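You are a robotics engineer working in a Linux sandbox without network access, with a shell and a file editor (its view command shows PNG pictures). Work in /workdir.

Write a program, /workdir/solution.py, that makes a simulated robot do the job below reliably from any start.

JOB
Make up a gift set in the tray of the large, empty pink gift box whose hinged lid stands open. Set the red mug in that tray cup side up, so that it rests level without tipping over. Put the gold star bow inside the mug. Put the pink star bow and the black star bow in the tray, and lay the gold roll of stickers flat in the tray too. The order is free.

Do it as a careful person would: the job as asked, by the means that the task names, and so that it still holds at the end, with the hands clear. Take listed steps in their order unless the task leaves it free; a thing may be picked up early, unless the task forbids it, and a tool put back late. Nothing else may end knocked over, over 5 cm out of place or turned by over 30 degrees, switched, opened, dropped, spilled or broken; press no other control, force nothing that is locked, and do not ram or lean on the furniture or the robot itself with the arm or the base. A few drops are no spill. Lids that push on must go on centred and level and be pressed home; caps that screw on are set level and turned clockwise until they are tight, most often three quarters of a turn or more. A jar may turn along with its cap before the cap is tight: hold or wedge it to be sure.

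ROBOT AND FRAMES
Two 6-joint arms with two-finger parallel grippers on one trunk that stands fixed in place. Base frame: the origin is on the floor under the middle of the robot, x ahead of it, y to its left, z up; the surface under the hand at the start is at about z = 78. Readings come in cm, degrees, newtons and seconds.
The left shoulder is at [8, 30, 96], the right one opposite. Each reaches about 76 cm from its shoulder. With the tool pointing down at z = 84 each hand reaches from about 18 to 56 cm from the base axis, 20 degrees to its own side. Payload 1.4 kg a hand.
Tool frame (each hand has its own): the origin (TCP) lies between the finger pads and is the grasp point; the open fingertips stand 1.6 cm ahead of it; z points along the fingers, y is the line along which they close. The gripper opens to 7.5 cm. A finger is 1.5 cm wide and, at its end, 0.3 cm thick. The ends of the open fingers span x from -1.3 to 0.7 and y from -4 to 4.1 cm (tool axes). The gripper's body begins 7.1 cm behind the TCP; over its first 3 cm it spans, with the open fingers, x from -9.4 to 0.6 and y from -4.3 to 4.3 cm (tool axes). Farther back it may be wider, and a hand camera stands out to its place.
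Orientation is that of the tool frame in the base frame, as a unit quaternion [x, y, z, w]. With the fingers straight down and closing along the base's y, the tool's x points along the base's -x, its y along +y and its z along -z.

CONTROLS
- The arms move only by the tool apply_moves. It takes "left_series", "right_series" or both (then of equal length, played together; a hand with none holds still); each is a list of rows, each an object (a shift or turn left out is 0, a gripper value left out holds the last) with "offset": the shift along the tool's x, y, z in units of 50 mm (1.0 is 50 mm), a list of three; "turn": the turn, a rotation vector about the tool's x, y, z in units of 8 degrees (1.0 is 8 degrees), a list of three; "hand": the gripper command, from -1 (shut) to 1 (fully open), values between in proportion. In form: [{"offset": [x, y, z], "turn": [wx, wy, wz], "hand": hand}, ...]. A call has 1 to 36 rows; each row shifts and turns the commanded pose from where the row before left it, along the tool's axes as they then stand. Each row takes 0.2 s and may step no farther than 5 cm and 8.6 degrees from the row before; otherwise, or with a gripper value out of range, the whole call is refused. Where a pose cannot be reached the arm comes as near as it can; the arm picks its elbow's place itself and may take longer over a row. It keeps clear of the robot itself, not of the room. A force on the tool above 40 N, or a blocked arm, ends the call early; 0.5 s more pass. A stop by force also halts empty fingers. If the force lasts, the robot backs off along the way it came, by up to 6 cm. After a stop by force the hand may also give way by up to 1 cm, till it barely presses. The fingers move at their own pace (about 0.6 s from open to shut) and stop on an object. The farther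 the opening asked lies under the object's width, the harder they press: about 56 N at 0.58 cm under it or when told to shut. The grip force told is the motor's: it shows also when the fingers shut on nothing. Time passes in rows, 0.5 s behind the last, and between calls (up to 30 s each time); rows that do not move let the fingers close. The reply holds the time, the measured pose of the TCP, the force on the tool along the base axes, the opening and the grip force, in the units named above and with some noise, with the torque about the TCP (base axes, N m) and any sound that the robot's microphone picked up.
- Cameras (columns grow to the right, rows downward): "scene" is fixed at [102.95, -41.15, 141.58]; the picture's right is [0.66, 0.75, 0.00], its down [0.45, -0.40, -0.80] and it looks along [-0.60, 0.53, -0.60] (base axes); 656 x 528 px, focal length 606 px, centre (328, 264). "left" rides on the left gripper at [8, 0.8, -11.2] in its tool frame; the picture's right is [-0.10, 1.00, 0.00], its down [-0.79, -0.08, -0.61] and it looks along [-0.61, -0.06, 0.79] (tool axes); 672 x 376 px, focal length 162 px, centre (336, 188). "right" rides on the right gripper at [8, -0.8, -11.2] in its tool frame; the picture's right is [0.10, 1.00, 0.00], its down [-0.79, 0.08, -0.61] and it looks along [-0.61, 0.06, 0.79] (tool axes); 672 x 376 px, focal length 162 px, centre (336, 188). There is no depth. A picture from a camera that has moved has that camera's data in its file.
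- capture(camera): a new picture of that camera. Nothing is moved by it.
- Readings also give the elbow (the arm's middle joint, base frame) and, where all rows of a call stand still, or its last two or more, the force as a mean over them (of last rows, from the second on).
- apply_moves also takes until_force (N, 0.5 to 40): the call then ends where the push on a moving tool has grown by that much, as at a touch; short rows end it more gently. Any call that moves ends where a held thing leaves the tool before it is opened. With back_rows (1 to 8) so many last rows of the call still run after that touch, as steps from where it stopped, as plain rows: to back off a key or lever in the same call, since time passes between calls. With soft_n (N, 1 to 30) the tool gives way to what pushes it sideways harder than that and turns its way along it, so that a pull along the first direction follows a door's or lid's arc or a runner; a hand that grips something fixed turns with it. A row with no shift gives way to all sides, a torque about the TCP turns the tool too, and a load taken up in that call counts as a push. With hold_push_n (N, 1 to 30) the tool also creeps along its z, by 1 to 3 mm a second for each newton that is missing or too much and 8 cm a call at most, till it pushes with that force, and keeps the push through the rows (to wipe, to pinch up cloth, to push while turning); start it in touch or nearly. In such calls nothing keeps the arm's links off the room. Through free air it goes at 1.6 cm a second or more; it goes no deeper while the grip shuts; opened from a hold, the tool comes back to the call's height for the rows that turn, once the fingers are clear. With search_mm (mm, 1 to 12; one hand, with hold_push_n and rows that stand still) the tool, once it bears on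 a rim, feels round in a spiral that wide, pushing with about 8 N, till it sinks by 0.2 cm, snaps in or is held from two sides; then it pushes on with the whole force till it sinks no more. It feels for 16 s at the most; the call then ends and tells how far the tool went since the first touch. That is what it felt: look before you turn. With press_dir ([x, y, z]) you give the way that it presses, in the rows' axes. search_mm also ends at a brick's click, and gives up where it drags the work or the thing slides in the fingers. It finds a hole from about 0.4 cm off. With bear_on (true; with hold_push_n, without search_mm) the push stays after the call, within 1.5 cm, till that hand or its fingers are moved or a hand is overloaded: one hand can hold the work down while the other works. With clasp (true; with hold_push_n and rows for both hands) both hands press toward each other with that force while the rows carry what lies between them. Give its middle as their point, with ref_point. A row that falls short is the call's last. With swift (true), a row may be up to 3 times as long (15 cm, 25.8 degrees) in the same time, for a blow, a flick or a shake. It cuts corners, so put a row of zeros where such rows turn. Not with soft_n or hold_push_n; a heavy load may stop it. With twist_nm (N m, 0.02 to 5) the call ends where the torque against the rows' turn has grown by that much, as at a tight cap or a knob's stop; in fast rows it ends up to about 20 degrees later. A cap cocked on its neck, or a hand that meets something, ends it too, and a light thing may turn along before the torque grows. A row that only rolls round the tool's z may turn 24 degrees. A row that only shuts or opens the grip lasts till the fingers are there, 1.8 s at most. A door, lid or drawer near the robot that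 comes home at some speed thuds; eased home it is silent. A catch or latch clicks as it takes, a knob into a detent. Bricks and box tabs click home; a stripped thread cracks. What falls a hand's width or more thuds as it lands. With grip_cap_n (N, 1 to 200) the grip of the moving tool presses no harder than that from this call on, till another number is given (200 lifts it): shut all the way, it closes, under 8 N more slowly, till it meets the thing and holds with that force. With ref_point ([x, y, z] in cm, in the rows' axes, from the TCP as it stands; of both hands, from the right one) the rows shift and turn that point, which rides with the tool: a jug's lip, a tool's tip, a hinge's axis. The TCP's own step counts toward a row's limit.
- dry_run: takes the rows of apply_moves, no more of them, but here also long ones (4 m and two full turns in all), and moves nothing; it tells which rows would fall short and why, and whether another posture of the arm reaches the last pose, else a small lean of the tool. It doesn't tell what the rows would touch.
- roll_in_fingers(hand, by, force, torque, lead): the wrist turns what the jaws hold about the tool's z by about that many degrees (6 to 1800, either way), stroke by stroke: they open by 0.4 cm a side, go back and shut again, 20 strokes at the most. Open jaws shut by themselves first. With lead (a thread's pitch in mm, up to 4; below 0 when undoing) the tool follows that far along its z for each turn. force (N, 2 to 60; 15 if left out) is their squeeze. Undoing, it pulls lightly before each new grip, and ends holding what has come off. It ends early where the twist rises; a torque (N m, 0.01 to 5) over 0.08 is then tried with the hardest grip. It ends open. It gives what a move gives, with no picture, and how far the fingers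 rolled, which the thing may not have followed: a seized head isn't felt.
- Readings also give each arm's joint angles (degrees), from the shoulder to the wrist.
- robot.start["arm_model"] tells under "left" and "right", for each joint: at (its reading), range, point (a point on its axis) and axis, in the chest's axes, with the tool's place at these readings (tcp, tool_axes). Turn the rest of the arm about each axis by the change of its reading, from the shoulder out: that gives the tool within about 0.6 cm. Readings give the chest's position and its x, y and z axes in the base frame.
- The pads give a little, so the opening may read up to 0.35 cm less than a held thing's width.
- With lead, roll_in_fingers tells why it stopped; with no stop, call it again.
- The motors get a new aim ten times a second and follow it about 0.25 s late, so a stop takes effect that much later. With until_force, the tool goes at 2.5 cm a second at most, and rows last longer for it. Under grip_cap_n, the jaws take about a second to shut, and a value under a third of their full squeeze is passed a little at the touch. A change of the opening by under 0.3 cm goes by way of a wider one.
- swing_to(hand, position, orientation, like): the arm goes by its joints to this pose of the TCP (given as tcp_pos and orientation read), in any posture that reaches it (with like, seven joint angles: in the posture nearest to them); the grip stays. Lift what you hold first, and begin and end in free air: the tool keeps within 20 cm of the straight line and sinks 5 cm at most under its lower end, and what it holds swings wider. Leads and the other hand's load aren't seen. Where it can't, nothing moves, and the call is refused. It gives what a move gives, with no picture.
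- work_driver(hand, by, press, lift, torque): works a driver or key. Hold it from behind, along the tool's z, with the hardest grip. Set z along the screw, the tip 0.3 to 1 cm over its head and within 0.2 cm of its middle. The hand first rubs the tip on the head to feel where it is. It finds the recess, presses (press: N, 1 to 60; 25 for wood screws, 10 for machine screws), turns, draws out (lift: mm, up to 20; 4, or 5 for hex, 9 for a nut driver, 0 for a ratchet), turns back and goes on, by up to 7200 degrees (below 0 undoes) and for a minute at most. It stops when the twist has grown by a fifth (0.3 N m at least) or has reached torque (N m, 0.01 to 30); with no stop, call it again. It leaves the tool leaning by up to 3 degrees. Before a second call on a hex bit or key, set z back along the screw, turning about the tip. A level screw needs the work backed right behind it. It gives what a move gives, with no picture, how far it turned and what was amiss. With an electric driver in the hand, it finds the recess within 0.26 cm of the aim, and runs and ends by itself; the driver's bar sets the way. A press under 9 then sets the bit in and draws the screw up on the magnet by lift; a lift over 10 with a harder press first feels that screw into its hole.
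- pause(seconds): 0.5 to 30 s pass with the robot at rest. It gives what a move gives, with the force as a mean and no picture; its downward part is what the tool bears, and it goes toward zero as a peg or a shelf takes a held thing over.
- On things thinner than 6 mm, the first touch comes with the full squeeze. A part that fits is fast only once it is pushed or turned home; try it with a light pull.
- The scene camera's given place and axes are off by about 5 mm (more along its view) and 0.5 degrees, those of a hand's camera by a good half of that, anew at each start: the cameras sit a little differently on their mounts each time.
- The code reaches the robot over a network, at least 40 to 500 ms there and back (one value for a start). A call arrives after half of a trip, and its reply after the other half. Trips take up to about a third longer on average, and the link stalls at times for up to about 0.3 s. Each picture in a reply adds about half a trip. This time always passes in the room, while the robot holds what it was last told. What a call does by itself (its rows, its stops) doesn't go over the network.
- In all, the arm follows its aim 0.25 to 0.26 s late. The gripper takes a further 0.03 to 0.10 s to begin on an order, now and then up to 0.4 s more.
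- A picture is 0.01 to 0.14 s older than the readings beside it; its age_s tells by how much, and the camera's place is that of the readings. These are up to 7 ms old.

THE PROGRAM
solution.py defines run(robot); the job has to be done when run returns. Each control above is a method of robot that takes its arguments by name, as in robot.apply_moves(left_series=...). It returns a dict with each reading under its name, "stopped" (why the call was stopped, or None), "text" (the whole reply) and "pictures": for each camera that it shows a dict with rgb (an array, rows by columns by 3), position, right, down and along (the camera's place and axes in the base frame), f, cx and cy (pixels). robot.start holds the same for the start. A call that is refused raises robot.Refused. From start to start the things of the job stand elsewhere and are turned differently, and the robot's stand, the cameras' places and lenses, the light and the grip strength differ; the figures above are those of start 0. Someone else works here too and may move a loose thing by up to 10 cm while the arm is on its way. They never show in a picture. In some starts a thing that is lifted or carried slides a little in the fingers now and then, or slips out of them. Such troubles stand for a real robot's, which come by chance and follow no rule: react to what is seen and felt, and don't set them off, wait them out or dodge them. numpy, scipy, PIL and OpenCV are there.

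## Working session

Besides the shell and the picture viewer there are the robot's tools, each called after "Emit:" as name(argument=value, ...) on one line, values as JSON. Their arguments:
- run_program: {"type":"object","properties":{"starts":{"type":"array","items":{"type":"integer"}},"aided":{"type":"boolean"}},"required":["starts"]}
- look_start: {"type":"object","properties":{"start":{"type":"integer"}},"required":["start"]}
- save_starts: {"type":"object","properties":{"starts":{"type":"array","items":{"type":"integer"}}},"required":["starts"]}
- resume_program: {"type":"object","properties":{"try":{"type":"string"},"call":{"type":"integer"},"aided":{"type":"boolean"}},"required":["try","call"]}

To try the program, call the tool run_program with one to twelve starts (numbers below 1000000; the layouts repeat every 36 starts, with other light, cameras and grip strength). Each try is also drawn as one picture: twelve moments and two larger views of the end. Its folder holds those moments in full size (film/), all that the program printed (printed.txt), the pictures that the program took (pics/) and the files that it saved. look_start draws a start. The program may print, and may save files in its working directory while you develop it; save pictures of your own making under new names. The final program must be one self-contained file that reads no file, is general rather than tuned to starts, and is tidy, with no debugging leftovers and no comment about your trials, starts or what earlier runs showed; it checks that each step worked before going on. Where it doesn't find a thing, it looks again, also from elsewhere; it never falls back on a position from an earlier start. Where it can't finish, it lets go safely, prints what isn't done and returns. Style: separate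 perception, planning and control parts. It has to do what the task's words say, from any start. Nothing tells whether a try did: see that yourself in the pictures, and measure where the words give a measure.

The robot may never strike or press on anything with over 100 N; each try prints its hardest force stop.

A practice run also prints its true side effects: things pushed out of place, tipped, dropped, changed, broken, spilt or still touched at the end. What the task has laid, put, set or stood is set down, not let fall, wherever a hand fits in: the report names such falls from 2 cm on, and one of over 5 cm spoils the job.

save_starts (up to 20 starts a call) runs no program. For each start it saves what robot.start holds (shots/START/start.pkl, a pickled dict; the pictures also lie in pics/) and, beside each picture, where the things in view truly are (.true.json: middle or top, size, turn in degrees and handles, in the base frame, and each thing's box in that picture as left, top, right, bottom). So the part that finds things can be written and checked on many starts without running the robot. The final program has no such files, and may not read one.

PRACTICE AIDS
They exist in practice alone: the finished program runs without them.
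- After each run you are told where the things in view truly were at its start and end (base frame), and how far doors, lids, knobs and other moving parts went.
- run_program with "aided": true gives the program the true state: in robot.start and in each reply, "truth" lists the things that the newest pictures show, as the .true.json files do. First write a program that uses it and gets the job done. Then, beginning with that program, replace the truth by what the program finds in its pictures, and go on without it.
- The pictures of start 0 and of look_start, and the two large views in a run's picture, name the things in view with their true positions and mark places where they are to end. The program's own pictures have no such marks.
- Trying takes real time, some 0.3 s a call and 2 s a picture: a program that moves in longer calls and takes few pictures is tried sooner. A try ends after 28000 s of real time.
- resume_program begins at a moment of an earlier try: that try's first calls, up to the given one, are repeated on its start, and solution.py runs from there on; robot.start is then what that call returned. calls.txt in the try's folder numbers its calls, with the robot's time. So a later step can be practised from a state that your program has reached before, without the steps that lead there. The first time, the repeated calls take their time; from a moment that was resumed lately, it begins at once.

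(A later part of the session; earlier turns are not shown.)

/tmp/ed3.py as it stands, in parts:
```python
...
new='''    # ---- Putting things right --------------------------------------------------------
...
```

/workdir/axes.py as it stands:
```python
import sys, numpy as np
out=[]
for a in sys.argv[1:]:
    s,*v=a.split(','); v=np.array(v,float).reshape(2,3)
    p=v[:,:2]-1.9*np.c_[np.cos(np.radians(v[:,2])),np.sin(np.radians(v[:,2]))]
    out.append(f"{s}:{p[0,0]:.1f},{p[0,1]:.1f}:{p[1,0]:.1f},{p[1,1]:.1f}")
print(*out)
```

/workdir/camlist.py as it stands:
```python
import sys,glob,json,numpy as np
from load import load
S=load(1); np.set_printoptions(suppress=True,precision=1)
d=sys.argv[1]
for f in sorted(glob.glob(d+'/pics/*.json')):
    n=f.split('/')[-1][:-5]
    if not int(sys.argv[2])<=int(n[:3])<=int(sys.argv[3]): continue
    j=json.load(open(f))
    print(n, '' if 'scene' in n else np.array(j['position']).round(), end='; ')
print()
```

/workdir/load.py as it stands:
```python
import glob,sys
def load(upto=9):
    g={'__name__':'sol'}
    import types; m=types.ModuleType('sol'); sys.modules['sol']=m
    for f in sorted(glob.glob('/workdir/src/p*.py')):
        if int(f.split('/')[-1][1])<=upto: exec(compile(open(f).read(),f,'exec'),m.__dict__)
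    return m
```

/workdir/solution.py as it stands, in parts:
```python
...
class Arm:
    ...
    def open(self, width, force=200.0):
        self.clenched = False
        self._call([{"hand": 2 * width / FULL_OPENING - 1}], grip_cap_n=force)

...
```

```bash
cd /workdir && python3 inmug.py 074 $(python3 axes.py 1124,52.1,15.5,-65,57.3,-4.1,-36 1232,52.1,15.5,-65,57.5,-4.0,-36 1221,57.9,22.0,67,68.1,-2.7,11 1223,52.1,21.1,-87,62.8,-4.9,-44 1224,60.0,21.9,25,67.6,1.6,-1); for s in 1124 1222 1223; do echo $s; python3 camlist.py runs/074_start$s 40 300; echo; done
```

```text
1124
041_left [40. 21. 99.]; 053_left [ 40.  21. 103.]; 054_scene ; 058_left [ 52.  17. 104.]; 066_right [ 21. -31. 100.]; 068_right [ 21. -31.  92.]; 081_scene ; 087_right [ 22. -32. 100.]; 089_right [ 22. -31.  92.]; 104_right [ 41. -15. 100.]; 115_right [ 42. -15. 101.]; 116_scene ; 121_right [25.  0. 97.]; 123_right [25. -1. 88.]; 136_right [ 53. -26.  94.]; 147_right [ 54. -26.  95.]; 148_scene ; 155_left [ 14.  13. 105.]; 158_left [14. 14. 96.]; 171_left [ 21.  16. 103.]; 180_left [ 22.  16. 105.]; 181_scene ; 188_right [23. -2. 99.]; 190_right [22. -2. 91.]; 202_right [ 44. -27. 100.]; 213_right [ 44. -26. 101.]; 214_scene ; 220_left [42. 27. 95.]; 223_left [42. 27. 93.]; 234_left [41. 27. 97.]; 239_left [43.  2. 98.]; 251_left [ 43.   2. 101.]; 252_scene ; 257_right [ 55.  -4. 103.]; 261_scene ; 

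1222
045_left [52. 13. 95.]; 046_scene ; 050_left [ 65.   8. 100.]; 059_right [ 22. -24.  97.]; 061_right [ 22. -25.  88.]; 075_right [ 49. -18.  95.]; 086_right [ 49. -18.  97.]; 087_scene ; 092_right [29. -1. 98.]; 094_right [29. -1. 90.]; 100_right [29. -1. 90.]; 115_right [ 46. -31.  99.]; 124_right [ 46. -30. 100.]; 125_scene ; 130_right [29.  6. 98.]; 132_right [30.  7. 90.]; 150_right [ 48. -24.  97.]; 162_right [ 49. -24.  98.]; 163_scene ; 170_left [54. 15. 92.]; 173_left [53. 14. 91.]; 184_left [52. 14. 94.]; 187_left [23. 11. 92.]; 201_left [24. 11. 94.]; 202_scene ; 208_right [ 30. -11.  93.]; 211_right [ 30. -12.  91.]; 223_scene ; 227_right [ 41. -18.  92.]; 229_right [ 41. -18.  91.]; 240_right [ 40. -18.  94.]; 243_right [ 55. -32.  98.]; 258_right [ 55. -31.  98.]; 259_scene ; 263_right [ 68. -28. 100.]; 268_scene ; 

1223
042_left [ 52.  23. 103.]; 051_right [ 21. -31.  99.]; 053_right [ 22. -31.  91.]; 067_scene ; 073_right [ 25. -30.  98.]; 075_right [ 25. -30.  90.]; 089_right [ 48. -19.  96.]; 098_right [ 49. -19.  98.]; 099_scene ; 104_right [24.  6. 99.]; 106_right [24.  6. 90.]; 119_right [ 48. -26.  98.]; 129_right [ 48. -26.  99.]; 130_scene ; 135_right [32. 10. 94.]; 138_right [31. 12. 85.]; 154_right [ 56. -26.  93.]; 164_right [ 56. -26.  94.]; 165_scene ; 172_left [44. 37. 91.]; 175_left [44. 36. 90.]; 186_left [44. 35. 93.]; 191_left [47.  2. 97.]; 208_left [48.  2. 98.]; 209_scene ; 217_right [ 60.  -4. 101.]; 223_scene ; 
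```

View /workdir/v/inmug.png

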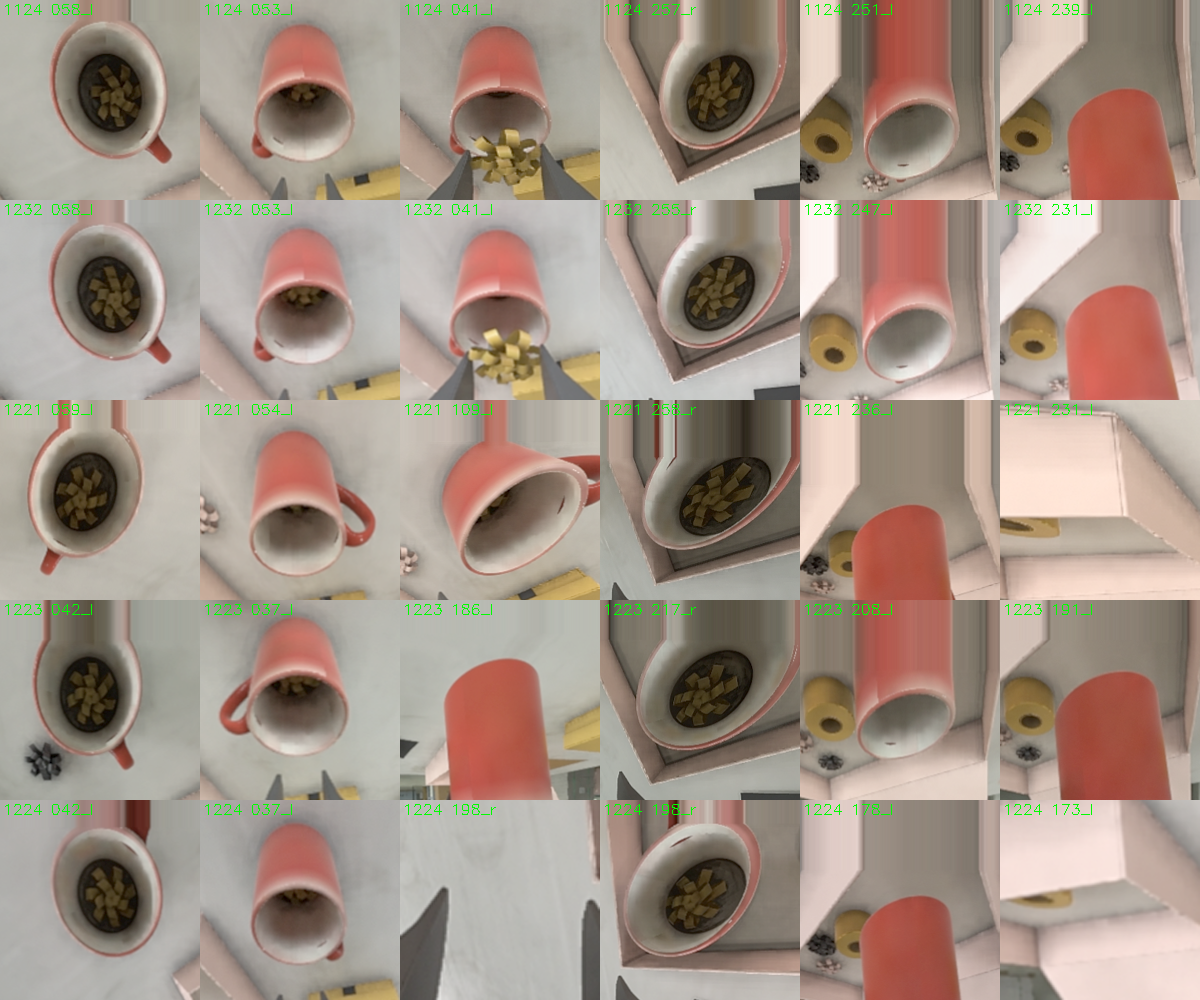

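```bash
cd /workdir && cmp solution.py final_v7.py && python3 - <<'E'
from PIL import Image, ImageDraw
P=[('1124','054'),('1223','038'),('1222','202'),('1124','081'),('1223','067'),('1222','223')]
import glob
S=Image.new('RGB',(1470,790))
for k,(s,n) in enumerate(P):
    f=f'runs/074_start{s}/pics/{n}_scene.png'
    if not glob.glob(f): f=f'runs/074_start{s}/pics/000_scene.png'
    im=Image.open(f).convert('RGB').resize((490,395)); ImageDraw.Draw(im).text((4,4),s+' '+f[-13:],fill=(0,255,0)); S.paste(im,((k%3)*490,(k//3)*395))
S.save('v/slips.png')
E
```

```text
(no output)
```

View /workdir/v/slips.png

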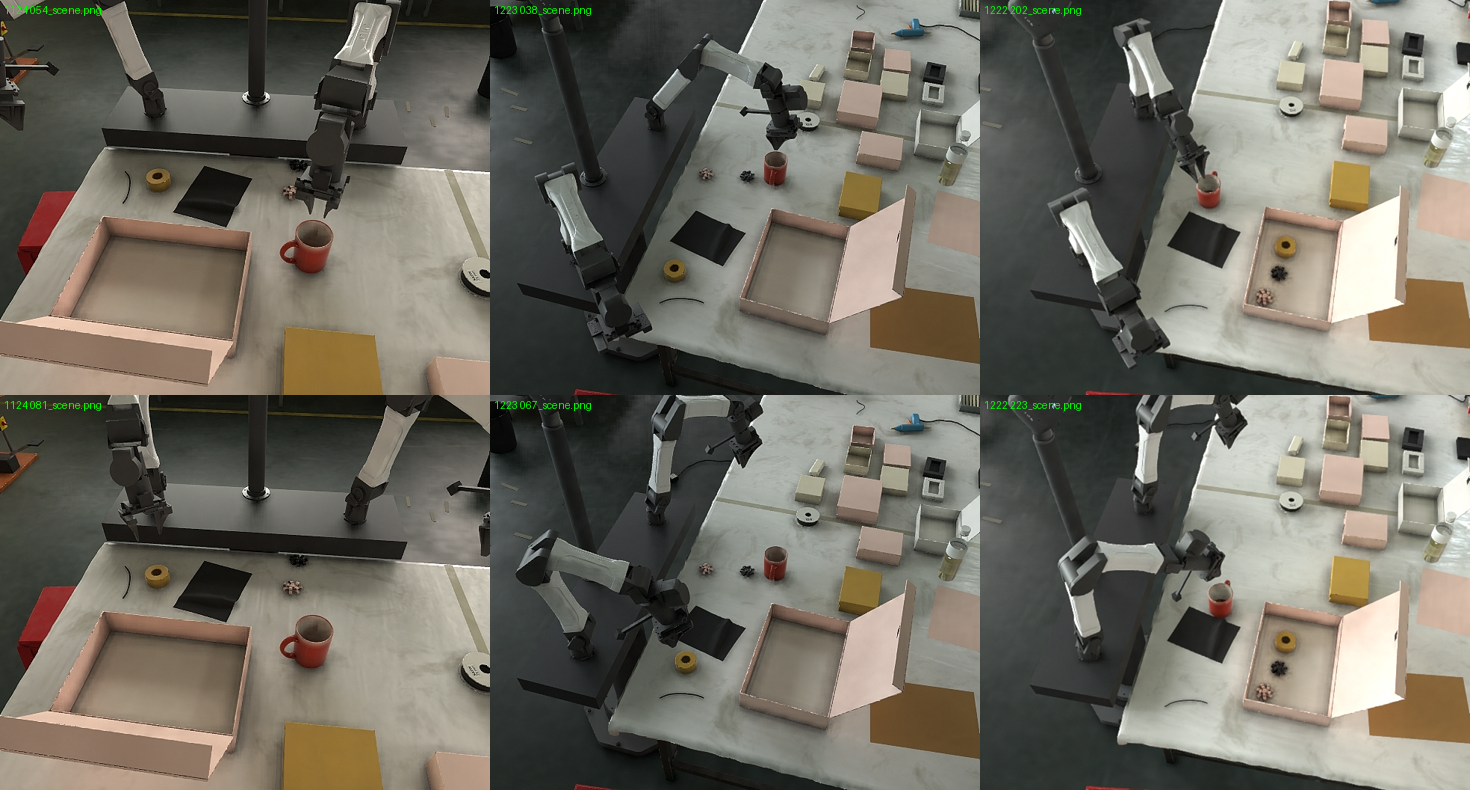

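Emit:
run_program(starts=[1227,1228,1229,1231,1233,1234,1235,1237,1238,1239,1243,1244])

```text
start 1227: the program ran to its end; ended at 362 s after 211 calls; force stops 0; side effects: none; picture: runs/075_start1227/film.png
truly, at the start (base frame, cm): mug middle [74.0, 13.6, 82.7], turned -168.0 degrees; pink large magnetic gift box tray top [77.0, -14.0, 78.2], turned -92.0 degrees; star bow middle [48.6, 20.0, 78.9], turned 79.0 degrees; star bow middle [49.0, 7.2, 78.9], turned -103.0 degrees; star bow middle [36.9, 20.1, 78.9], turned 146.0 degrees; seal sticker roll middle [43.4, -21.8, 79.5], turned 170.0 degrees; cord offcut middle [46.9, -32.0, 78.2]; black rag middle [47.4, -8.0, 78.2]; ribbon spool middle [68.0, 54.0, 79.4], turned -164.0 degrees; large magnetic gift box middle [77.0, -14.0, 81.5], turned -92.0 degrees
truly, at the end (base frame, cm): mug middle [72.2, -5.3, 83.0], turned 48.0 degrees; pink large magnetic gift box tray top [77.0, -14.0, 78.2], turned -92.0 degrees; star bow middle [70.4, -6.6, 79.9], turned -68.0 degrees; star bow middle [71.1, -20.2, 79.2], turned -134.0 degrees; star bow middle [73.1, -25.9, 79.2], turned 70.0 degrees; seal sticker roll middle [74.4, -14.1, 79.8], turned 170.0 degrees; cord offcut middle [46.9, -32.0, 78.2]; ribbon spool middle [68.0, 54.0, 79.4], turned -164.0 degrees; sliding gift box middle [66.0, 70.0, 80.2], turned -180.0 degrees
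truly, parts that move: gold magnetic gift box lid turns from 0 (shut) to 125 (open) degrees: -0 at the start, -0 to -0 on the way, -0 at the end; gold magnetic gift box ribbon tab turns from -150 (shut) to 150 (open) degrees: 0 at the start, 0 to 0 on the way, 0 at the end; pink sliding gift box ribbon tab turns from -150 (shut) to 150 (open) degrees: -0 at the start, -0 to -0 on the way, -0 at the end; pink large magnetic gift box lid turns from 0 (shut) to 125 (open) degrees: 125 at the start, 125 to 125 on the way, 125 at the end; pink sliding gift box drawer slides from 0 (shut) to 100 (open) mm: -0 at the start, -0 to -0 on the way, -0 at the end; pink large magnetic gift box ribbon tab turns from -150 (shut) to 150 (open) degrees: -124.6 at the start, -124.6 to -124.6 on the way, -124.6 at the end
The gift set is made up.

start 1228: the program ran to its end; ended at 269 s after 185 calls; force stops 0; side effects: none; picture: runs/075_start1228/film.png
truly, at the start (base frame, cm): mug middle [67.0, -20.1, 82.7], turned 64.0 degrees; pink large magnetic gift box tray top [51.6, -57.3, 78.2], turned -137.0 degrees; star bow middle [64.1, 3.0, 78.9], turned -150.0 degrees; star bow middle [58.0, -26.6, 78.9], turned -50.0 degrees; star bow middle [37.7, -14.2, 78.9], turned -1.0 degrees; seal sticker roll middle [26.7, -44.5, 79.5], turned 52.0 degrees; black rag middle [34.9, -32.1, 78.2]; cord offcut middle [17.6, -48.7, 78.2]; large magnetic gift box middle [51.6, -57.3, 81.5], turned -137.0 degrees
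truly, at the end (base frame, cm): mug middle [50.6, -65.7, 83.0], turned 18.0 degrees; pink large magnetic gift box tray top [51.6, -57.3, 78.2], turned -137.0 degrees; star bow middle [49.0, -66.1, 79.9], turned 147.0 degrees; star bow middle [55.6, -47.6, 79.2], turned -92.0 degrees; star bow middle [49.0, -53.2, 79.2], turned -56.0 degrees; seal sticker roll middle [40.5, -57.9, 79.8], turned 28.0 degrees; cord offcut middle [17.6, -48.7, 78.2]; large magnetic gift box middle [51.6, -57.3, 81.5], turned -137.0 degrees; black rag middle [34.9, -32.1, 78.2]; pink large magnetic gift box lid middle [65.8, -72.5, 96.8], turned to 125.0 degrees (shut 0.0, open 125.0)
truly, parts that move: pink large magnetic gift box lid turns from 0 (shut) to 125 (open) degrees: 125 at the start, 125 to 125 on the way, 125 at the end; gold magnetic gift box lid turns from 0 (shut) to 125 (open) degrees: -0 at the start, -0 to -0 on the way, -0 at the end; pink sliding gift box ribbon tab turns from -150 (shut) to 150 (open) degrees: -0 at the start, -0 to -0 on the way, -0 at the end; pink sliding gift box drawer slides from 0 (shut) to 100 (open) mm: -0 at the start, -0 to -0 on the way, -0 at the end; gold magnetic gift box ribbon tab turns from -150 (shut) to 150 (open) degrees: 0 at the start, 0 to 0 on the way, 0 at the end; pink large magnetic gift box ribbon tab turns from -150 (shut) to 150 (open) degrees: -124.6 at the start, -124.6 to -124.6 on the way, -124.6 at the end
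The gift set is made up.

start 1229: the program ran to its end; ended at 312 s after 179 calls; force stops 0; side effects: none; picture: runs/075_start1229/film.png
truly, at the start (base frame, cm): mug middle [64.1, 25.0, 82.7], turned -157.0 degrees; pink large magnetic gift box tray top [67.0, -9.0, 78.2], turned -92.0 degrees; star bow middle [37.1, 35.7, 78.9], turned 104.0 degrees; star bow middle [46.6, 15.8, 78.9], turned -68.0 degrees; star bow middle [36.1, 21.6, 78.9], turned 96.0 degrees; seal sticker roll middle [45.7, -21.5, 79.5], turned 176.0 degrees; cord offcut middle [36.9, -27.0, 78.2]; black rag middle [37.4, -3.0, 78.2]; ribbon spool middle [58.0, 59.0, 79.4], turned -164.0 degrees; large magnetic gift box middle [67.0, -9.0, 81.5], turned -92.0 degrees; gold magnetic gift box ribbon tab middle [75.8, 25.0, 79.3], turned to 0.0 degrees (shut -150.0, open 150.0); gold magnetic gift box lid middle [80.8, 25.0, 82.9], turned to -0.0 degrees (shut 0.0, open 125.0); magnetic gift box middle [82.0, 25.0, 80.5], turned -90.0 degrees
truly, at the end (base frame, cm): mug middle [62.5, -0.6, 83.0], turned -140.0 degrees; pink large magnetic gift box tray top [67.0, -9.0, 78.2], turned -92.0 degrees; star bow middle [63.4, 0.1, 79.9], turned 104.0 degrees; star bow middle [63.5, -9.6, 79.2], turned -114.0 degrees; star bow middle [62.4, -18.0, 79.2], turned 48.0 degrees; seal sticker roll middle [70.4, -12.0, 79.8], turned -160.0 degrees; ribbon spool middle [58.0, 59.0, 79.4], turned -164.0 degrees; cord offcut middle [36.9, -27.0, 78.2]; sliding gift box middle [56.0, 75.0, 80.2], turned -180.0 degrees
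truly, parts that move: gold magnetic gift box ribbon tab turns from -150 (shut) to 150 (open) degrees: 0 at the start, 0 to 0 on the way, 0 at the end; gold magnetic gift box lid turns from 0 (shut) to 125 (open) degrees: -0 at the start, -0 to -0 on the way, -0 at the end; pink sliding gift box ribbon tab turns from -150 (shut) to 150 (open) degrees: -0 at the start, -0 to -0 on the way, -0 at the end; pink sliding gift box drawer slides from 0 (shut) to 100 (open) mm: -0 at the start, -0 to -0 on the way, -0 at the end; pink large magnetic gift box lid turns from 0 (shut) to 125 (open) degrees: 125 at the start, 125 to 125 on the way, 125 at the end; pink large magnetic gift box ribbon tab turns from -150 (shut) to 150 (open) degrees: -124.6 at the start, -124.6 to -124.6 on the way, -124.6 at the end; pink magnetic gift box lid turns from 0 (shut) to 125 (open) degrees: -0 at the start, -0 to -0 on the way, -0 at the end; pink magnetic gift box ribbon tab turns from -150 (shut) to 150 (open) degrees: 0 at the start, 0 to 0 on the way, 0 at the end
The gift set is made up.

start 1231: the program ran to its end; ended at 315 s after 221 calls; force stops 0; side effects: none; picture: runs/075_start1231/film.png
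truly, at the start (base frame, cm): mug middle [61.1, 20.3, 82.7], turned -104.0 degrees; pink large magnetic gift box tray top [72.0, -9.0, 78.2], turned -92.0 degrees; star bow middle [49.9, 38.1, 78.9], turned -76.0 degrees; star bow middle [44.2, 27.1, 78.9], turned 60.0 degrees; star bow middle [33.2, 15.2, 78.9], turned 108.0 degrees; seal sticker roll middle [51.6, -17.6, 79.5], turned 124.0 degrees; cord offcut middle [41.9, -27.0, 78.2]; black rag middle [42.4, -3.0, 78.2]; ribbon spool middle [63.0, 59.0, 79.4], turned -164.0 degrees; large magnetic gift box middle [72.0, -9.0, 81.5], turned -92.0 degrees; gold magnetic gift box ribbon tab middle [80.8, 25.0, 79.3], turned to 0.0 degrees (shut -150.0, open 150.0)
truly, at the end (base frame, cm): mug middle [65.8, 1.0, 83.0], turned -126.0 degrees; pink large magnetic gift box tray top [72.0, -9.0, 78.2], turned -92.0 degrees; star bow middle [66.4, 3.0, 79.9], turned -138.0 degrees; star bow middle [69.8, -7.0, 79.2], turned -29.0 degrees; star bow middle [64.6, -12.3, 79.2], turned 65.0 degrees; seal sticker roll middle [69.2, -18.9, 79.8], turned 117.0 degrees; ribbon spool middle [63.0, 59.0, 79.4], turned -164.0 degrees; cord offcut middle [41.9, -27.0, 78.2]; sliding gift box middle [61.0, 75.0, 80.2], turned -180.0 degrees
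truly, parts that move: gold magnetic gift box ribbon tab turns from -150 (shut) to 150 (open) degrees: 0 at the start, 0 to 0 on the way, 0 at the end; gold magnetic gift box lid turns from 0 (shut) to 125 (open) degrees: -0 at the start, -0 to -0 on the way, -0 at the end; pink magnetic gift box ribbon tab turns from -150 (shut) to 150 (open) degrees: 0 at the start, 0 to 0 on the way, 0 at the end; pink sliding gift box drawer slides from 0 (shut) to 100 (open) mm: -0 at the start, -0 to -0 on the way, -0 at the end; pink sliding gift box ribbon tab turns from -150 (shut) to 150 (open) degrees: -0 at the start, -0 to -0 on the way, -0 at the end; pink magnetic gift box lid turns from 0 (shut) to 125 (open) degrees: -0 at the start, -0 to -0 on the way, -0 at the end; pink large magnetic gift box lid turns from 0 (shut) to 125 (open) degrees: 125 at the start, 125 to 125 on the way, 125 at the end; pink large magnetic gift box ribbon tab turns from -150 (shut) to 150 (open) degrees: -124.6 at the start, -124.6 to -124.6 on the way, -124.6 at the end
Setback: the gold star bow is not where it was
The gift set is made up.

start 1233: the program ran to its end; ended at 318 s after 221 calls; force stops 0; side effects: none; picture: runs/075_start1233/film.png
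truly, at the start (base frame, cm): mug middle [68.2, 11.4, 82.7], turned -12.0 degrees; pink large magnetic gift box tray top [77.0, -24.0, 78.2], turned -92.0 degrees; star bow middle [48.2, 26.7, 78.9], turned -3.0 degrees; star bow middle [47.2, 1.4, 78.9], turned 101.0 degrees; star bow middle [35.8, 20.6, 78.9], turned 178.0 degrees; seal sticker roll middle [49.4, -32.3, 79.5], turned -128.0 degrees; cord offcut middle [46.9, -42.0, 78.2]; black rag middle [47.4, -18.0, 78.2]; ribbon spool middle [68.0, 44.0, 79.4], turned -164.0 degrees; large magnetic gift box middle [77.0, -24.0, 81.5], turned -92.0 degrees; sliding gift box middle [66.0, 60.0, 80.2], turned -180.0 degrees
truly, at the end (base frame, cm): mug middle [72.9, -13.4, 83.0], turned -19.0 degrees; pink large magnetic gift box tray top [77.0, -24.0, 78.2], turned -92.0 degrees; star bow middle [71.0, -13.0, 81.4], turned 93.0 degrees; star bow middle [74.6, -20.3, 79.2], turned 74.0 degrees; star bow middle [71.9, -27.2, 79.2], turned 113.0 degrees; seal sticker roll middle [72.7, -34.9, 79.8], turned -150.0 degrees; cord offcut middle [46.9, -42.0, 78.2]; sliding gift box middle [66.0, 60.0, 80.2], turned -180.0 degrees; ribbon spool middle [68.0, 44.0, 79.4], turned -164.0 degrees
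truly, parts that move: gold magnetic gift box ribbon tab turns from -150 (shut) to 150 (open) degrees: 0 at the start, 0 to 0 on the way, 0 at the end; pink magnetic gift box ribbon tab turns from -150 (shut) to 150 (open) degrees: 0 at the start, 0 to 0 on the way, 0 at the end; pink sliding gift box ribbon tab turns from -150 (shut) to 150 (open) degrees: -0 at the start, -0 to -0 on the way, -0 at the end; gold magnetic gift box lid turns from 0 (shut) to 125 (open) degrees: -0 at the start, -0 to -0 on the way, -0 at the end; pink sliding gift box drawer slides from 0 (shut) to 100 (open) mm: -0 at the start, -0 to -0 on the way, -0 at the end; pink large magnetic gift box lid turns from 0 (shut) to 125 (open) degrees: 125 at the start, 125 to 125 on the way, 125 at the end; pink magnetic gift box lid turns from 0 (shut) to 125 (open) degrees: -0 at the start, -0 to -0 on the way, -0 at the end; pink large magnetic gift box ribbon tab turns from -150 (shut) to 150 (open) degrees: -124.6 at the start, -124.6 to -124.6 on the way, -124.6 at the end
The gift set is made up.

start 1234: the program ran to its end; ended at 235 s after 175 calls; force stops 0; side effects: none; picture: runs/075_start1234/film.png
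truly, at the start (base frame, cm): mug middle [50.5, 24.7, 82.7], turned 77.0 degrees; pink large magnetic gift box tray top [67.0, -4.0, 78.2], turned -92.0 degrees; star bow middle [38.1, 39.8, 78.9], turned -115.0 degrees; star bow middle [38.4, 18.8, 78.9], turned 27.0 degrees; star bow middle [27.9, 28.4, 78.9], turned -162.0 degrees; seal sticker roll middle [47.4, -26.4, 79.5], turned -105.0 degrees; cord offcut middle [36.9, -22.0, 78.2]; black rag middle [37.4, 2.0, 78.2]; gold magnetic gift box ribbon tab middle [75.8, 30.0, 79.3], turned to 0.0 degrees (shut -150.0, open 150.0); large magnetic gift box middle [67.0, -4.0, 81.5], turned -92.0 degrees; ribbon spool middle [58.0, 64.0, 79.4], turned -164.0 degrees; gold magnetic gift box lid middle [80.8, 30.0, 82.9], turned to -0.0 degrees (shut 0.0, open 125.0); magnetic gift box middle [82.0, 30.0, 80.5], turned -90.0 degrees
truly, at the end (base frame, cm): mug middle [61.6, 5.6, 83.0], turned 50.0 degrees; pink large magnetic gift box tray top [67.0, -4.0, 78.2], turned -92.0 degrees; star bow middle [60.6, 4.0, 79.9], turned 176.0 degrees; star bow middle [62.7, -4.5, 79.2], turned -23.0 degrees; star bow middle [62.5, -13.5, 79.2], turned 123.0 degrees; seal sticker roll middle [70.1, -7.4, 79.8], turned -70.0 degrees; cord offcut middle [36.9, -22.0, 78.2]
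truly, parts that move: gold magnetic gift box ribbon tab turns from -150 (shut) to 150 (open) degrees: 0 at the start, 0 to 0 on the way, 0 at the end; gold magnetic gift box lid turns from 0 (shut) to 125 (open) degrees: -0 at the start, -0 to -0 on the way, -0 at the end; pink large magnetic gift box lid turns from 0 (shut) to 125 (open) degrees: 125 at the start, 125 to 125 on the way, 125 at the end; pink sliding gift box ribbon tab turns from -150 (shut) to 150 (open) degrees: -0 at the start, -0 to -0 on the way, -0 at the end; pink large magnetic gift box ribbon tab turns from -150 (shut) to 150 (open) degrees: -124.6 at the start, -124.6 to -124.6 on the way, -124.6 at the end
The gift set is made up.

start 1235: the program ran to its end; ended at 290 s after 190 calls; force stops 0; side effects: none; picture: runs/075_start1235/film.png
truly, at the start (base frame, cm): mug middle [62.8, 17.2, 82.7], turned -45.0 degrees; pink large magnetic gift box tray top [67.0, -14.0, 78.2], turned -92.0 degrees; star bow middle [47.4, 21.8, 78.9], turned 42.0 degrees; star bow middle [27.5, 19.8, 78.9], turned -134.0 degrees; star bow middle [38.5, 20.0, 78.9], turned 78.0 degrees; seal sticker roll middle [40.3, -26.4, 79.5], turned -82.0 degrees; cord offcut middle [36.9, -32.0, 78.2]; black rag middle [37.4, -8.0, 78.2]; ribbon spool middle [58.0, 54.0, 79.4], turned -164.0 degrees; large magnetic gift box middle [67.0, -14.0, 81.5], turned -92.0 degrees; gold magnetic gift box ribbon tab middle [75.8, 20.0, 79.3], turned to 0.0 degrees (shut -150.0, open 150.0); gold magnetic gift box lid middle [80.8, 20.0, 82.9], turned to -0.0 degrees (shut 0.0, open 125.0); sliding gift box middle [56.0, 70.0, 80.2], turned -180.0 degrees; magnetic gift box middle [82.0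, 20.0, 80.5], turned -90.0 degrees
truly, at the end (base frame, cm): mug middle [62.0, -4.3, 83.0], turned -74.0 degrees; pink large magnetic gift box tray top [67.0, -14.0, 78.2], turned -92.0 degrees; star bow middle [61.9, -2.7, 79.9], turned 8.0 degrees; star bow middle [60.9, -23.1, 79.2], turned 164.0 degrees; star bow middle [62.2, -14.8, 79.2], turned 37.0 degrees; seal sticker roll middle [73.6, -21.5, 79.8], turned -103.0 degrees; cord offcut middle [36.9, -32.0, 78.2]
truly, parts that move: gold magnetic gift box ribbon tab turns from -150 (shut) to 150 (open) degrees: 0 at the start, 0 to 0 on the way, 0 at the end; gold magnetic gift box lid turns from 0 (shut) to 125 (open) degrees: -0 at the start, -0 to -0 on the way, -0 at the end; pink magnetic gift box ribbon tab turns from -150 (shut) to 150 (open) degrees: 0 at the start, 0 to 0 on the way, 0 at the end; pink sliding gift box ribbon tab turns from -150 (shut) to 150 (open) degrees: -0 at the start, -0 to -0 on the way, -0 at the end; pink sliding gift box drawer slides from 0 (shut) to 100 (open) mm: -0 at the start, -0 to -0 on the way, -0 at the end; pink large magnetic gift box lid turns from 0 (shut) to 125 (open) degrees: 125 at the start, 125 to 125 on the way, 125 at the end; pink large magnetic gift box ribbon tab turns from -150 (shut) to 150 (open) degrees: -124.6 at the start, -124.6 to -124.6 on the way, -124.6 at the end; pink magnetic gift box lid turns from 0 (shut) to 125 (open) degrees: -0 at the start, -0 to -0 on the way, -0 at the end
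The gift set is made up.

start 1237: the program ran to its end; ended at 403 s after 235 calls; force stops 0; side effects: none; picture: runs/075_start1237/film.png
truly, at the start (base frame, cm): mug middle [67.9, 24.7, 82.7], turned -39.0 degrees; pink large magnetic gift box tray top [72.0, -9.0, 78.2], turned -92.0 degrees; star bow middle [42.4, 39.0, 78.9], turned 179.0 degrees; star bow middle [47.7, 21.9, 78.9], turned -19.0 degrees; star bow middle [27.8, 13.5, 78.9], turned 113.0 degrees; seal sticker roll middle [42.2, -20.9, 79.5], turned 147.0 degrees; cord offcut middle [41.9, -27.0, 78.2]; black rag middle [42.4, -3.0, 78.2]; ribbon spool middle [63.0, 59.0, 79.4], turned -164.0 degrees; large magnetic gift box middle [72.0, -9.0, 81.5], turned -92.0 degrees; gold magnetic gift box ribbon tab middle [80.8, 25.0, 79.3], turned to 0.0 degrees (shut -150.0, open 150.0)
truly, at the end (base frame, cm): mug middle [67.3, 0.9, 83.0], turned -45.0 degrees; pink large magnetic gift box tray top [72.0, -9.0, 78.2], turned -92.0 degrees; star bow middle [65.8, 2.1, 79.9], turned 174.0 degrees; star bow middle [68.7, -7.0, 79.2], turned -70.0 degrees; star bow middle [64.1, -13.6, 79.2], turned 45.0 degrees; seal sticker roll middle [68.9, -18.7, 79.8], turned 121.0 degrees; cord offcut middle [41.9, -27.0, 78.2]; ribbon spool middle [63.0, 59.0, 79.4], turned -164.0 degrees
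truly, parts that move: gold magnetic gift box ribbon tab turns from -150 (shut) to 150 (open) degrees: 0 at the start, 0 to 0 on the way, 0 at the end; gold magnetic gift box lid turns from 0 (shut) to 125 (open) degrees: -0 at the start, -0 to -0 on the way, -0 at the end; pink sliding gift box drawer slides from 0 (shut) to 100 (open) mm: -0 at the start, -0 to -0 on the way, -0 at the end; pink sliding gift box ribbon tab turns from -150 (shut) to 150 (open) degrees: -0 at the start, -0 to -0 on the way, -0 at the end; pink large magnetic gift box lid turns from 0 (shut) to 125 (open) degrees: 125 at the start, 125 to 125 on the way, 125 at the end; pink large magnetic gift box ribbon tab turns from -150 (shut) to 150 (open) degrees: -124.6 at the start, -124.6 to -124.6 on the way, -124.6 at the end
Setback: the pink star bow needs another grasp
The gift set is made up.

start 1238: the program ran to its end; ended at 409 s after 219 calls; force stops 0; side effects: none; picture: runs/075_start1238/film.png
truly, at the start (base frame, cm): mug middle [72.9, 5.5, 82.7], turned 170.0 degrees; pink large magnetic gift box tray top [72.0, -19.0, 78.2], turned -92.0 degrees; star bow middle [49.3, 24.2, 78.9], turned 54.0 degrees; star bow middle [43.1, 13.6, 78.9], turned 102.0 degrees; star bow middle [33.8, 22.5, 78.9], turned -106.0 degrees; seal sticker roll middle [53.4, -40.2, 79.5], turned 17.0 degrees; cord offcut middle [41.9, -37.0, 78.2]; black rag middle [42.4, -13.0, 78.2]; ribbon spool middle [63.0, 49.0, 79.4], turned -164.0 degrees; large magnetic gift box middle [72.0, -19.0, 81.5], turned -92.0 degrees; sliding gift box middle [61.0, 65.0, 80.2], turned -180.0 degrees
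truly, at the end (base frame, cm): mug middle [66.4, -17.3, 83.0], turned 132.0 degrees; pink large magnetic gift box tray top [72.0, -19.0, 78.2], turned -92.0 degrees; star bow middle [67.1, -18.0, 79.9], turned 23.0 degrees; star bow middle [64.5, -29.4, 79.2], turned 34.0 degrees; star bow middle [71.0, -25.5, 79.2], turned -155.0 degrees; seal sticker roll middle [68.5, -9.0, 79.8], turned 32.0 degrees; cord offcut middle [41.9, -37.0, 78.2]; sliding gift box middle [61.0, 65.0, 80.2], turned -180.0 degrees; ribbon spool middle [63.0, 49.0, 79.4], turned -164.0 degrees; smoothing block middle [61.0, 82.0, 79.1], turned -100.0 degrees
truly, parts that move: gold magnetic gift box lid turns from 0 (shut) to 125 (open) degrees: -0 at the start, -0 to -0 on the way, -0 at the end; gold magnetic gift box ribbon tab turns from -150 (shut) to 150 (open) degrees: 0 at the start, 0 to 0 on the way, 0 at the end; pink sliding gift box ribbon tab turns from -150 (shut) to 150 (open) degrees: -0 at the start, -0 to -0 on the way, -0 at the end; pink sliding gift box drawer slides from 0 (shut) to 100 (open) mm: -0 at the start, -0 to -0 on the way, -0 at the end; pink large magnetic gift box lid turns from 0 (shut) to 125 (open) degrees: 125 at the start, 125 to 125 on the way, 125 at the end; pink large magnetic gift box ribbon tab turns from -150 (shut) to 150 (open) degrees: -124.6 at the start, -124.6 to -124.6 on the way, -124.6 at the end
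The gift set is made up.

start 1239: the program ran to its end; ended at 296 s after 197 calls; force stops 0; side effects: none; picture: runs/075_start1239/film.png
truly, at the start (base frame, cm): mug middle [73.2, -15.2, 82.7], turned 154.0 degrees; pink large magnetic gift box tray top [77.0, -44.0, 78.2], turned -92.0 degrees; star bow middle [51.9, 4.3, 78.9], turned -41.0 degrees; star bow middle [55.9, -16.9, 78.9], turned 94.0 degrees; star bow middle [36.9, -23.7, 78.9], turned 21.0 degrees; seal sticker roll middle [47.6, -52.0, 79.5], turned -65.0 degrees; black rag middle [47.4, -38.0, 78.2]; sliding gift box middle [66.0, 40.0, 80.2], turned -180.0 degrees; ribbon spool middle [68.0, 24.0, 79.4], turned -164.0 degrees; cord offcut middle [46.9, -62.0, 78.2]; smoothing block middle [66.0, 57.0, 79.1], turned -100.0 degrees; pink magnetic gift box ribbon tab middle [78.3, 38.0, 79.6], turned to 0.0 degrees (shut -150.0, open 150.0); large magnetic gift box middle [77.0, -44.0, 81.5], turned -92.0 degrees
truly, at the end (base frame, cm): mug middle [69.3, -53.5, 83.0], turned 121.0 degrees; pink large magnetic gift box tray top [77.0, -44.0, 78.2], turned -92.0 degrees; star bow middle [69.8, -54.7, 79.9], turned -138.0 degrees; star bow middle [74.4, -33.2, 79.2], turned 75.0 degrees; star bow middle [74.2, -46.4, 79.2], turned -5.0 degrees; seal sticker roll middle [70.0, -40.9, 79.8], turned -106.0 degrees; cord offcut middle [46.9, -62.0, 78.2]; black rag middle [47.4, -38.0, 78.2]; smoothing block middle [66.0, 57.0, 79.1], turned -100.0 degrees; sliding gift box middle [66.0, 40.0, 80.2], turned -180.0 degrees
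truly, parts that move: pink magnetic gift box ribbon tab turns from -150 (shut) to 150 (open) degrees: 0 at the start, 0 to 0 on the way, 0 at the end; pink sliding gift box ribbon tab turns from -150 (shut) to 150 (open) degrees: -0 at the start, -0 to -0 on the way, -0 at the end; pink magnetic gift box lid turns from 0 (shut) to 125 (open) degrees: -0 at the start, -0 to -0 on the way, -0 at the end; gold magnetic gift box ribbon tab turns from -150 (shut) to 150 (open) degrees: 0 at the start, 0 to 0 on the way, 0 at the end; gold magnetic gift box lid turns from 0 (shut) to 125 (open) degrees: -0 at the start, -0 to -0 on the way, -0 at the end; pink large magnetic gift box lid turns from 0 (shut) to 125 (open) degrees: 125 at the start, 125 to 125 on the way, 125 at the end; pink large magnetic gift box ribbon tab turns from -150 (shut) to 150 (open) degrees: -124.6 at the start, -124.6 to -124.6 on the way, -124.6 at the end; pink sliding gift box drawer slides from 0 (shut) to 100 (open) mm: -0 at the start, -0 to -0 on the way, -0 at the end
Setback: the gold star bow is not where it was
The gift set is made up.

start 1243: the program ran to its end; ended at 263 s after 171 calls; force stops 0; side effects: none; picture: runs/075_start1243/film.png
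truly, at the start (base frame, cm): mug middle [58.5, -25.2, 82.7], turned -121.0 degrees; pink large magnetic gift box tray top [51.6, -57.3, 78.2], turned -137.0 degrees; star bow middle [63.8, -12.2, 78.9], turned -61.0 degrees; star bow middle [40.9, -19.2, 78.9], turned -29.0 degrees; star bow middle [50.2, 1.3, 78.9], turned -12.0 degrees; seal sticker roll middle [27.6, -45.7, 79.5], turned -179.0 degrees; black rag middle [34.9, -32.1, 78.2]; cord offcut middle [17.6, -48.7, 78.2]; large magnetic gift box middle [51.6, -57.3, 81.5], turned -137.0 degrees; gold magnetic gift box ribbon tab middle [81.8, -39.4, 79.3], turned to 0.0 degrees (shut -150.0, open 150.0)
truly, at the end (base frame, cm): mug middle [57.9, -51.3, 83.0], turned -132.0 degrees; pink large magnetic gift box tray top [51.6, -57.3, 78.2], turned -137.0 degrees; star bow middle [59.0, -50.0, 79.9], turned -62.0 degrees; star bow middle [45.9, -64.7, 79.2], turned -89.0 degrees; star bow middle [49.7, -54.4, 79.2], turned -96.0 degrees; seal sticker roll middle [40.5, -58.3, 79.8], turned 139.0 degrees; cord offcut middle [17.6, -48.7, 78.2]; large magnetic gift box middle [51.6, -57.3, 81.5], turned -137.0 degrees; black rag middle [34.9, -32.1, 78.2]; pink large magnetic gift box lid middle [65.8, -72.5, 96.8], turned to 125.0 degrees (shut 0.0, open 125.0)
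truly, parts that move: gold magnetic gift box ribbon tab turns from -150 (shut) to 150 (open) degrees: 0 at the start, 0 to 0 on the way, 0 at the end; pink large magnetic gift box lid turns from 0 (shut) to 125 (open) degrees: 125 at the start, 125 to 125 on the way, 125 at the end; gold magnetic gift box lid turns from 0 (shut) to 125 (open) degrees: -0 at the start, -0 to -0 on the way, -0 at the end; pink sliding gift box ribbon tab turns from -150 (shut) to 150 (open) degrees: -0 at the start, -0 to -0 on the way, -0 at the end; pink large magnetic gift box ribbon tab turns from -150 (shut) to 150 (open) degrees: -124.6 at the start, -124.6 to -124.6 on the way, -124.6 at the end
The gift set is made up.

start 1244: the program ran to its end; ended at 278 s after 156 calls; force stops 0; side effects: none; picture: runs/075_start1244/film.png
truly, at the start (base frame, cm): mug middle [64.0, -16.0, 82.7], turned 118.0 degrees; pink large magnetic gift box tray top [72.0, -49.0, 78.2], turned -92.0 degrees; star bow middle [55.1, -0.2, 78.9], turned 69.0 degrees; star bow middle [49.7, -20.9, 78.9], turned -115.0 degrees; star bow middle [33.8, -24.0, 78.9], turned 75.0 degrees; seal sticker roll middle [39.0, -56.3, 79.5], turned -86.0 degrees; black rag middle [42.4, -43.0, 78.2]; sliding gift box middle [61.0, 35.0, 80.2], turned -180.0 degrees; cream sliding gift box drawer middle [61.0, 35.2, 79.5], slid to -0.0 (shut 0.0, open 10.0); ribbon spool middle [63.0, 19.0, 79.4], turned -164.0 degrees; smoothing block middle [61.0, 52.0, 79.1], turned -100.0 degrees; pink magnetic gift box ribbon tab middle [73.3, 33.0, 79.6], turned to 0.0 degrees (shut -150.0, open 150.0); large magnetic gift box middle [72.0, -49.0, 81.5], turned -92.0 degrees; cord offcut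 middle [41.9, -67.0, 78.2]; pink magnetic gift box lid middle [79.6, 33.0, 83.9], turned to -0.0 degrees (shut 0.0, open 125.0); magnetic gift box middle [81.0, 33.0, 81.0], turned -90.0 degrees
truly, at the end (base frame, cm): mug middle [67.8, -58.6, 83.0], turned 46.0 degrees; pink large magnetic gift box tray top [72.0, -49.0, 78.2], turned -92.0 degrees; star bow middle [66.5, -60.2, 79.9], turned -19.0 degrees; star bow middle [70.6, -42.5, 79.2], turned -139.0 degrees; star bow middle [65.1, -37.9, 79.2], turned 56.0 degrees; seal sticker roll middle [68.1, -49.9, 79.8], turned -25.0 degrees; cord offcut middle [41.9, -67.0, 78.2]; black rag middle [42.4, -43.0, 78.2]; smoothing block middle [61.0, 52.0, 79.1], turned -100.0 degrees; cream sliding gift box drawer middle [61.0, 35.2, 79.5], slid to -0.0 (shut 0.0, open 10.0); sliding gift box middle [61.0, 35.0, 80.2], turned -180.0 degrees; large magnetic gift box middle [72.0, -49.0, 81.5], turned -92.0 degrees
truly, parts that move: cream sliding gift box drawer slides from 0 (shut) to 100 (open) mm: -0 at the start, -0 to -0 on the way, -0 at the end; pink magnetic gift box ribbon tab turns from -150 (shut) to 150 (open) degrees: 0 at the start, 0 to 0 on the way, 0 at the end; pink magnetic gift box lid turns from 0 (shut) to 125 (open) degrees: -0 at the start, -0 to -0 on the way, -0 at the end; gold magnetic gift box ribbon tab turns from -150 (shut) to 150 (open) degrees: 0 at the start, 0 to 0 on the way, 0 at the end; pink sliding gift box ribbon tab turns from -150 (shut) to 150 (open) degrees: -0 at the start, -0 to -0 on the way, -0 at the end; gold magnetic gift box lid turns from 0 (shut) to 125 (open) degrees: -0 at the start, -0 to -0 on the way, -0 at the end; pink sliding gift box drawer slides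 from 0 (shut) to 100 (open) mm: -0 at the start, -0 to -0 on the way, -0 at the end; pink large magnetic gift box lid turns from 0 (shut) to 125 (open) degrees: 125 at the start, 125 to 125 on the way, 125 at the end
The gift set is made up.
```

```bash
cd /workdir && cmp solution.py final_v7.py && cmp solution.py runs/075_start1244/solution.py && echo "same as tested"; python -m pyflakes solution.py; grep -nE "^(import|from) " solution.py; grep -nEi "truth|pickle|json|imwrite|\.save|[^.a-z_]open\(|sleep|debug|todo|start [0-9]|layout|earlier run" solution.py; grep -n "print(" solution.py; sed -n 1,16p solution.py; tail -4 solution.py; cat runs/07[45]_start*/printed.txt | sort | uniq -c
```

```text
same as tested
6:from copy import copy
7:from dataclasses import dataclass, field
8:from itertools import product
10:import cv2
11:import numpy as np
12:from scipy.ndimage import gaussian_filter1d
13:from scipy.spatial import ConvexHull
14:from scipy.spatial.transform import Rotation
2033:    def open(self, width, force=200.0):
2157:                print("Setback:", setback)
2165:        print("Not done: " + ", ".join(undone) if undone else "The gift set is made up.")
2167:            print(f"The {name} fell into its place and was not set down.")
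2204:            print("Setback:", setback)
"""Make up a gift set: mug, sticker roll and two bows into the tray, the gold bow into the mug.

Parts: geometry, perception, planning, control, and the job that ties them together.
Lengths are in cm and angles in degrees, in the base frame unless said otherwise.
"""
from copy import copy
from dataclasses import dataclass, field
from itertools import product

import cv2
import numpy as np
from scipy.ndimage import gaussian_filter1d
from scipy.spatial import ConvexHull
from scipy.spatial.transform import Rotation

TABLE_Z = 78.0


def run(robot):
    Job(robot).run()
      3 Setback: the gold star bow is not where it was
      1 Setback: the pink star bow needs another grasp
      1 Setback: the red mug slipped out
      1 Setback: the right arm was stopped: stopped in row 1 (right hand): the held thing left the tool; the commanded pose is now the measured one
      1 Setback: the right arm was stopped: stopped in row 5 (right hand): the held thing left the tool; the commanded pose is now the measured one
     24 The gift set is made up.
python3.13: No module named pyflakes
```

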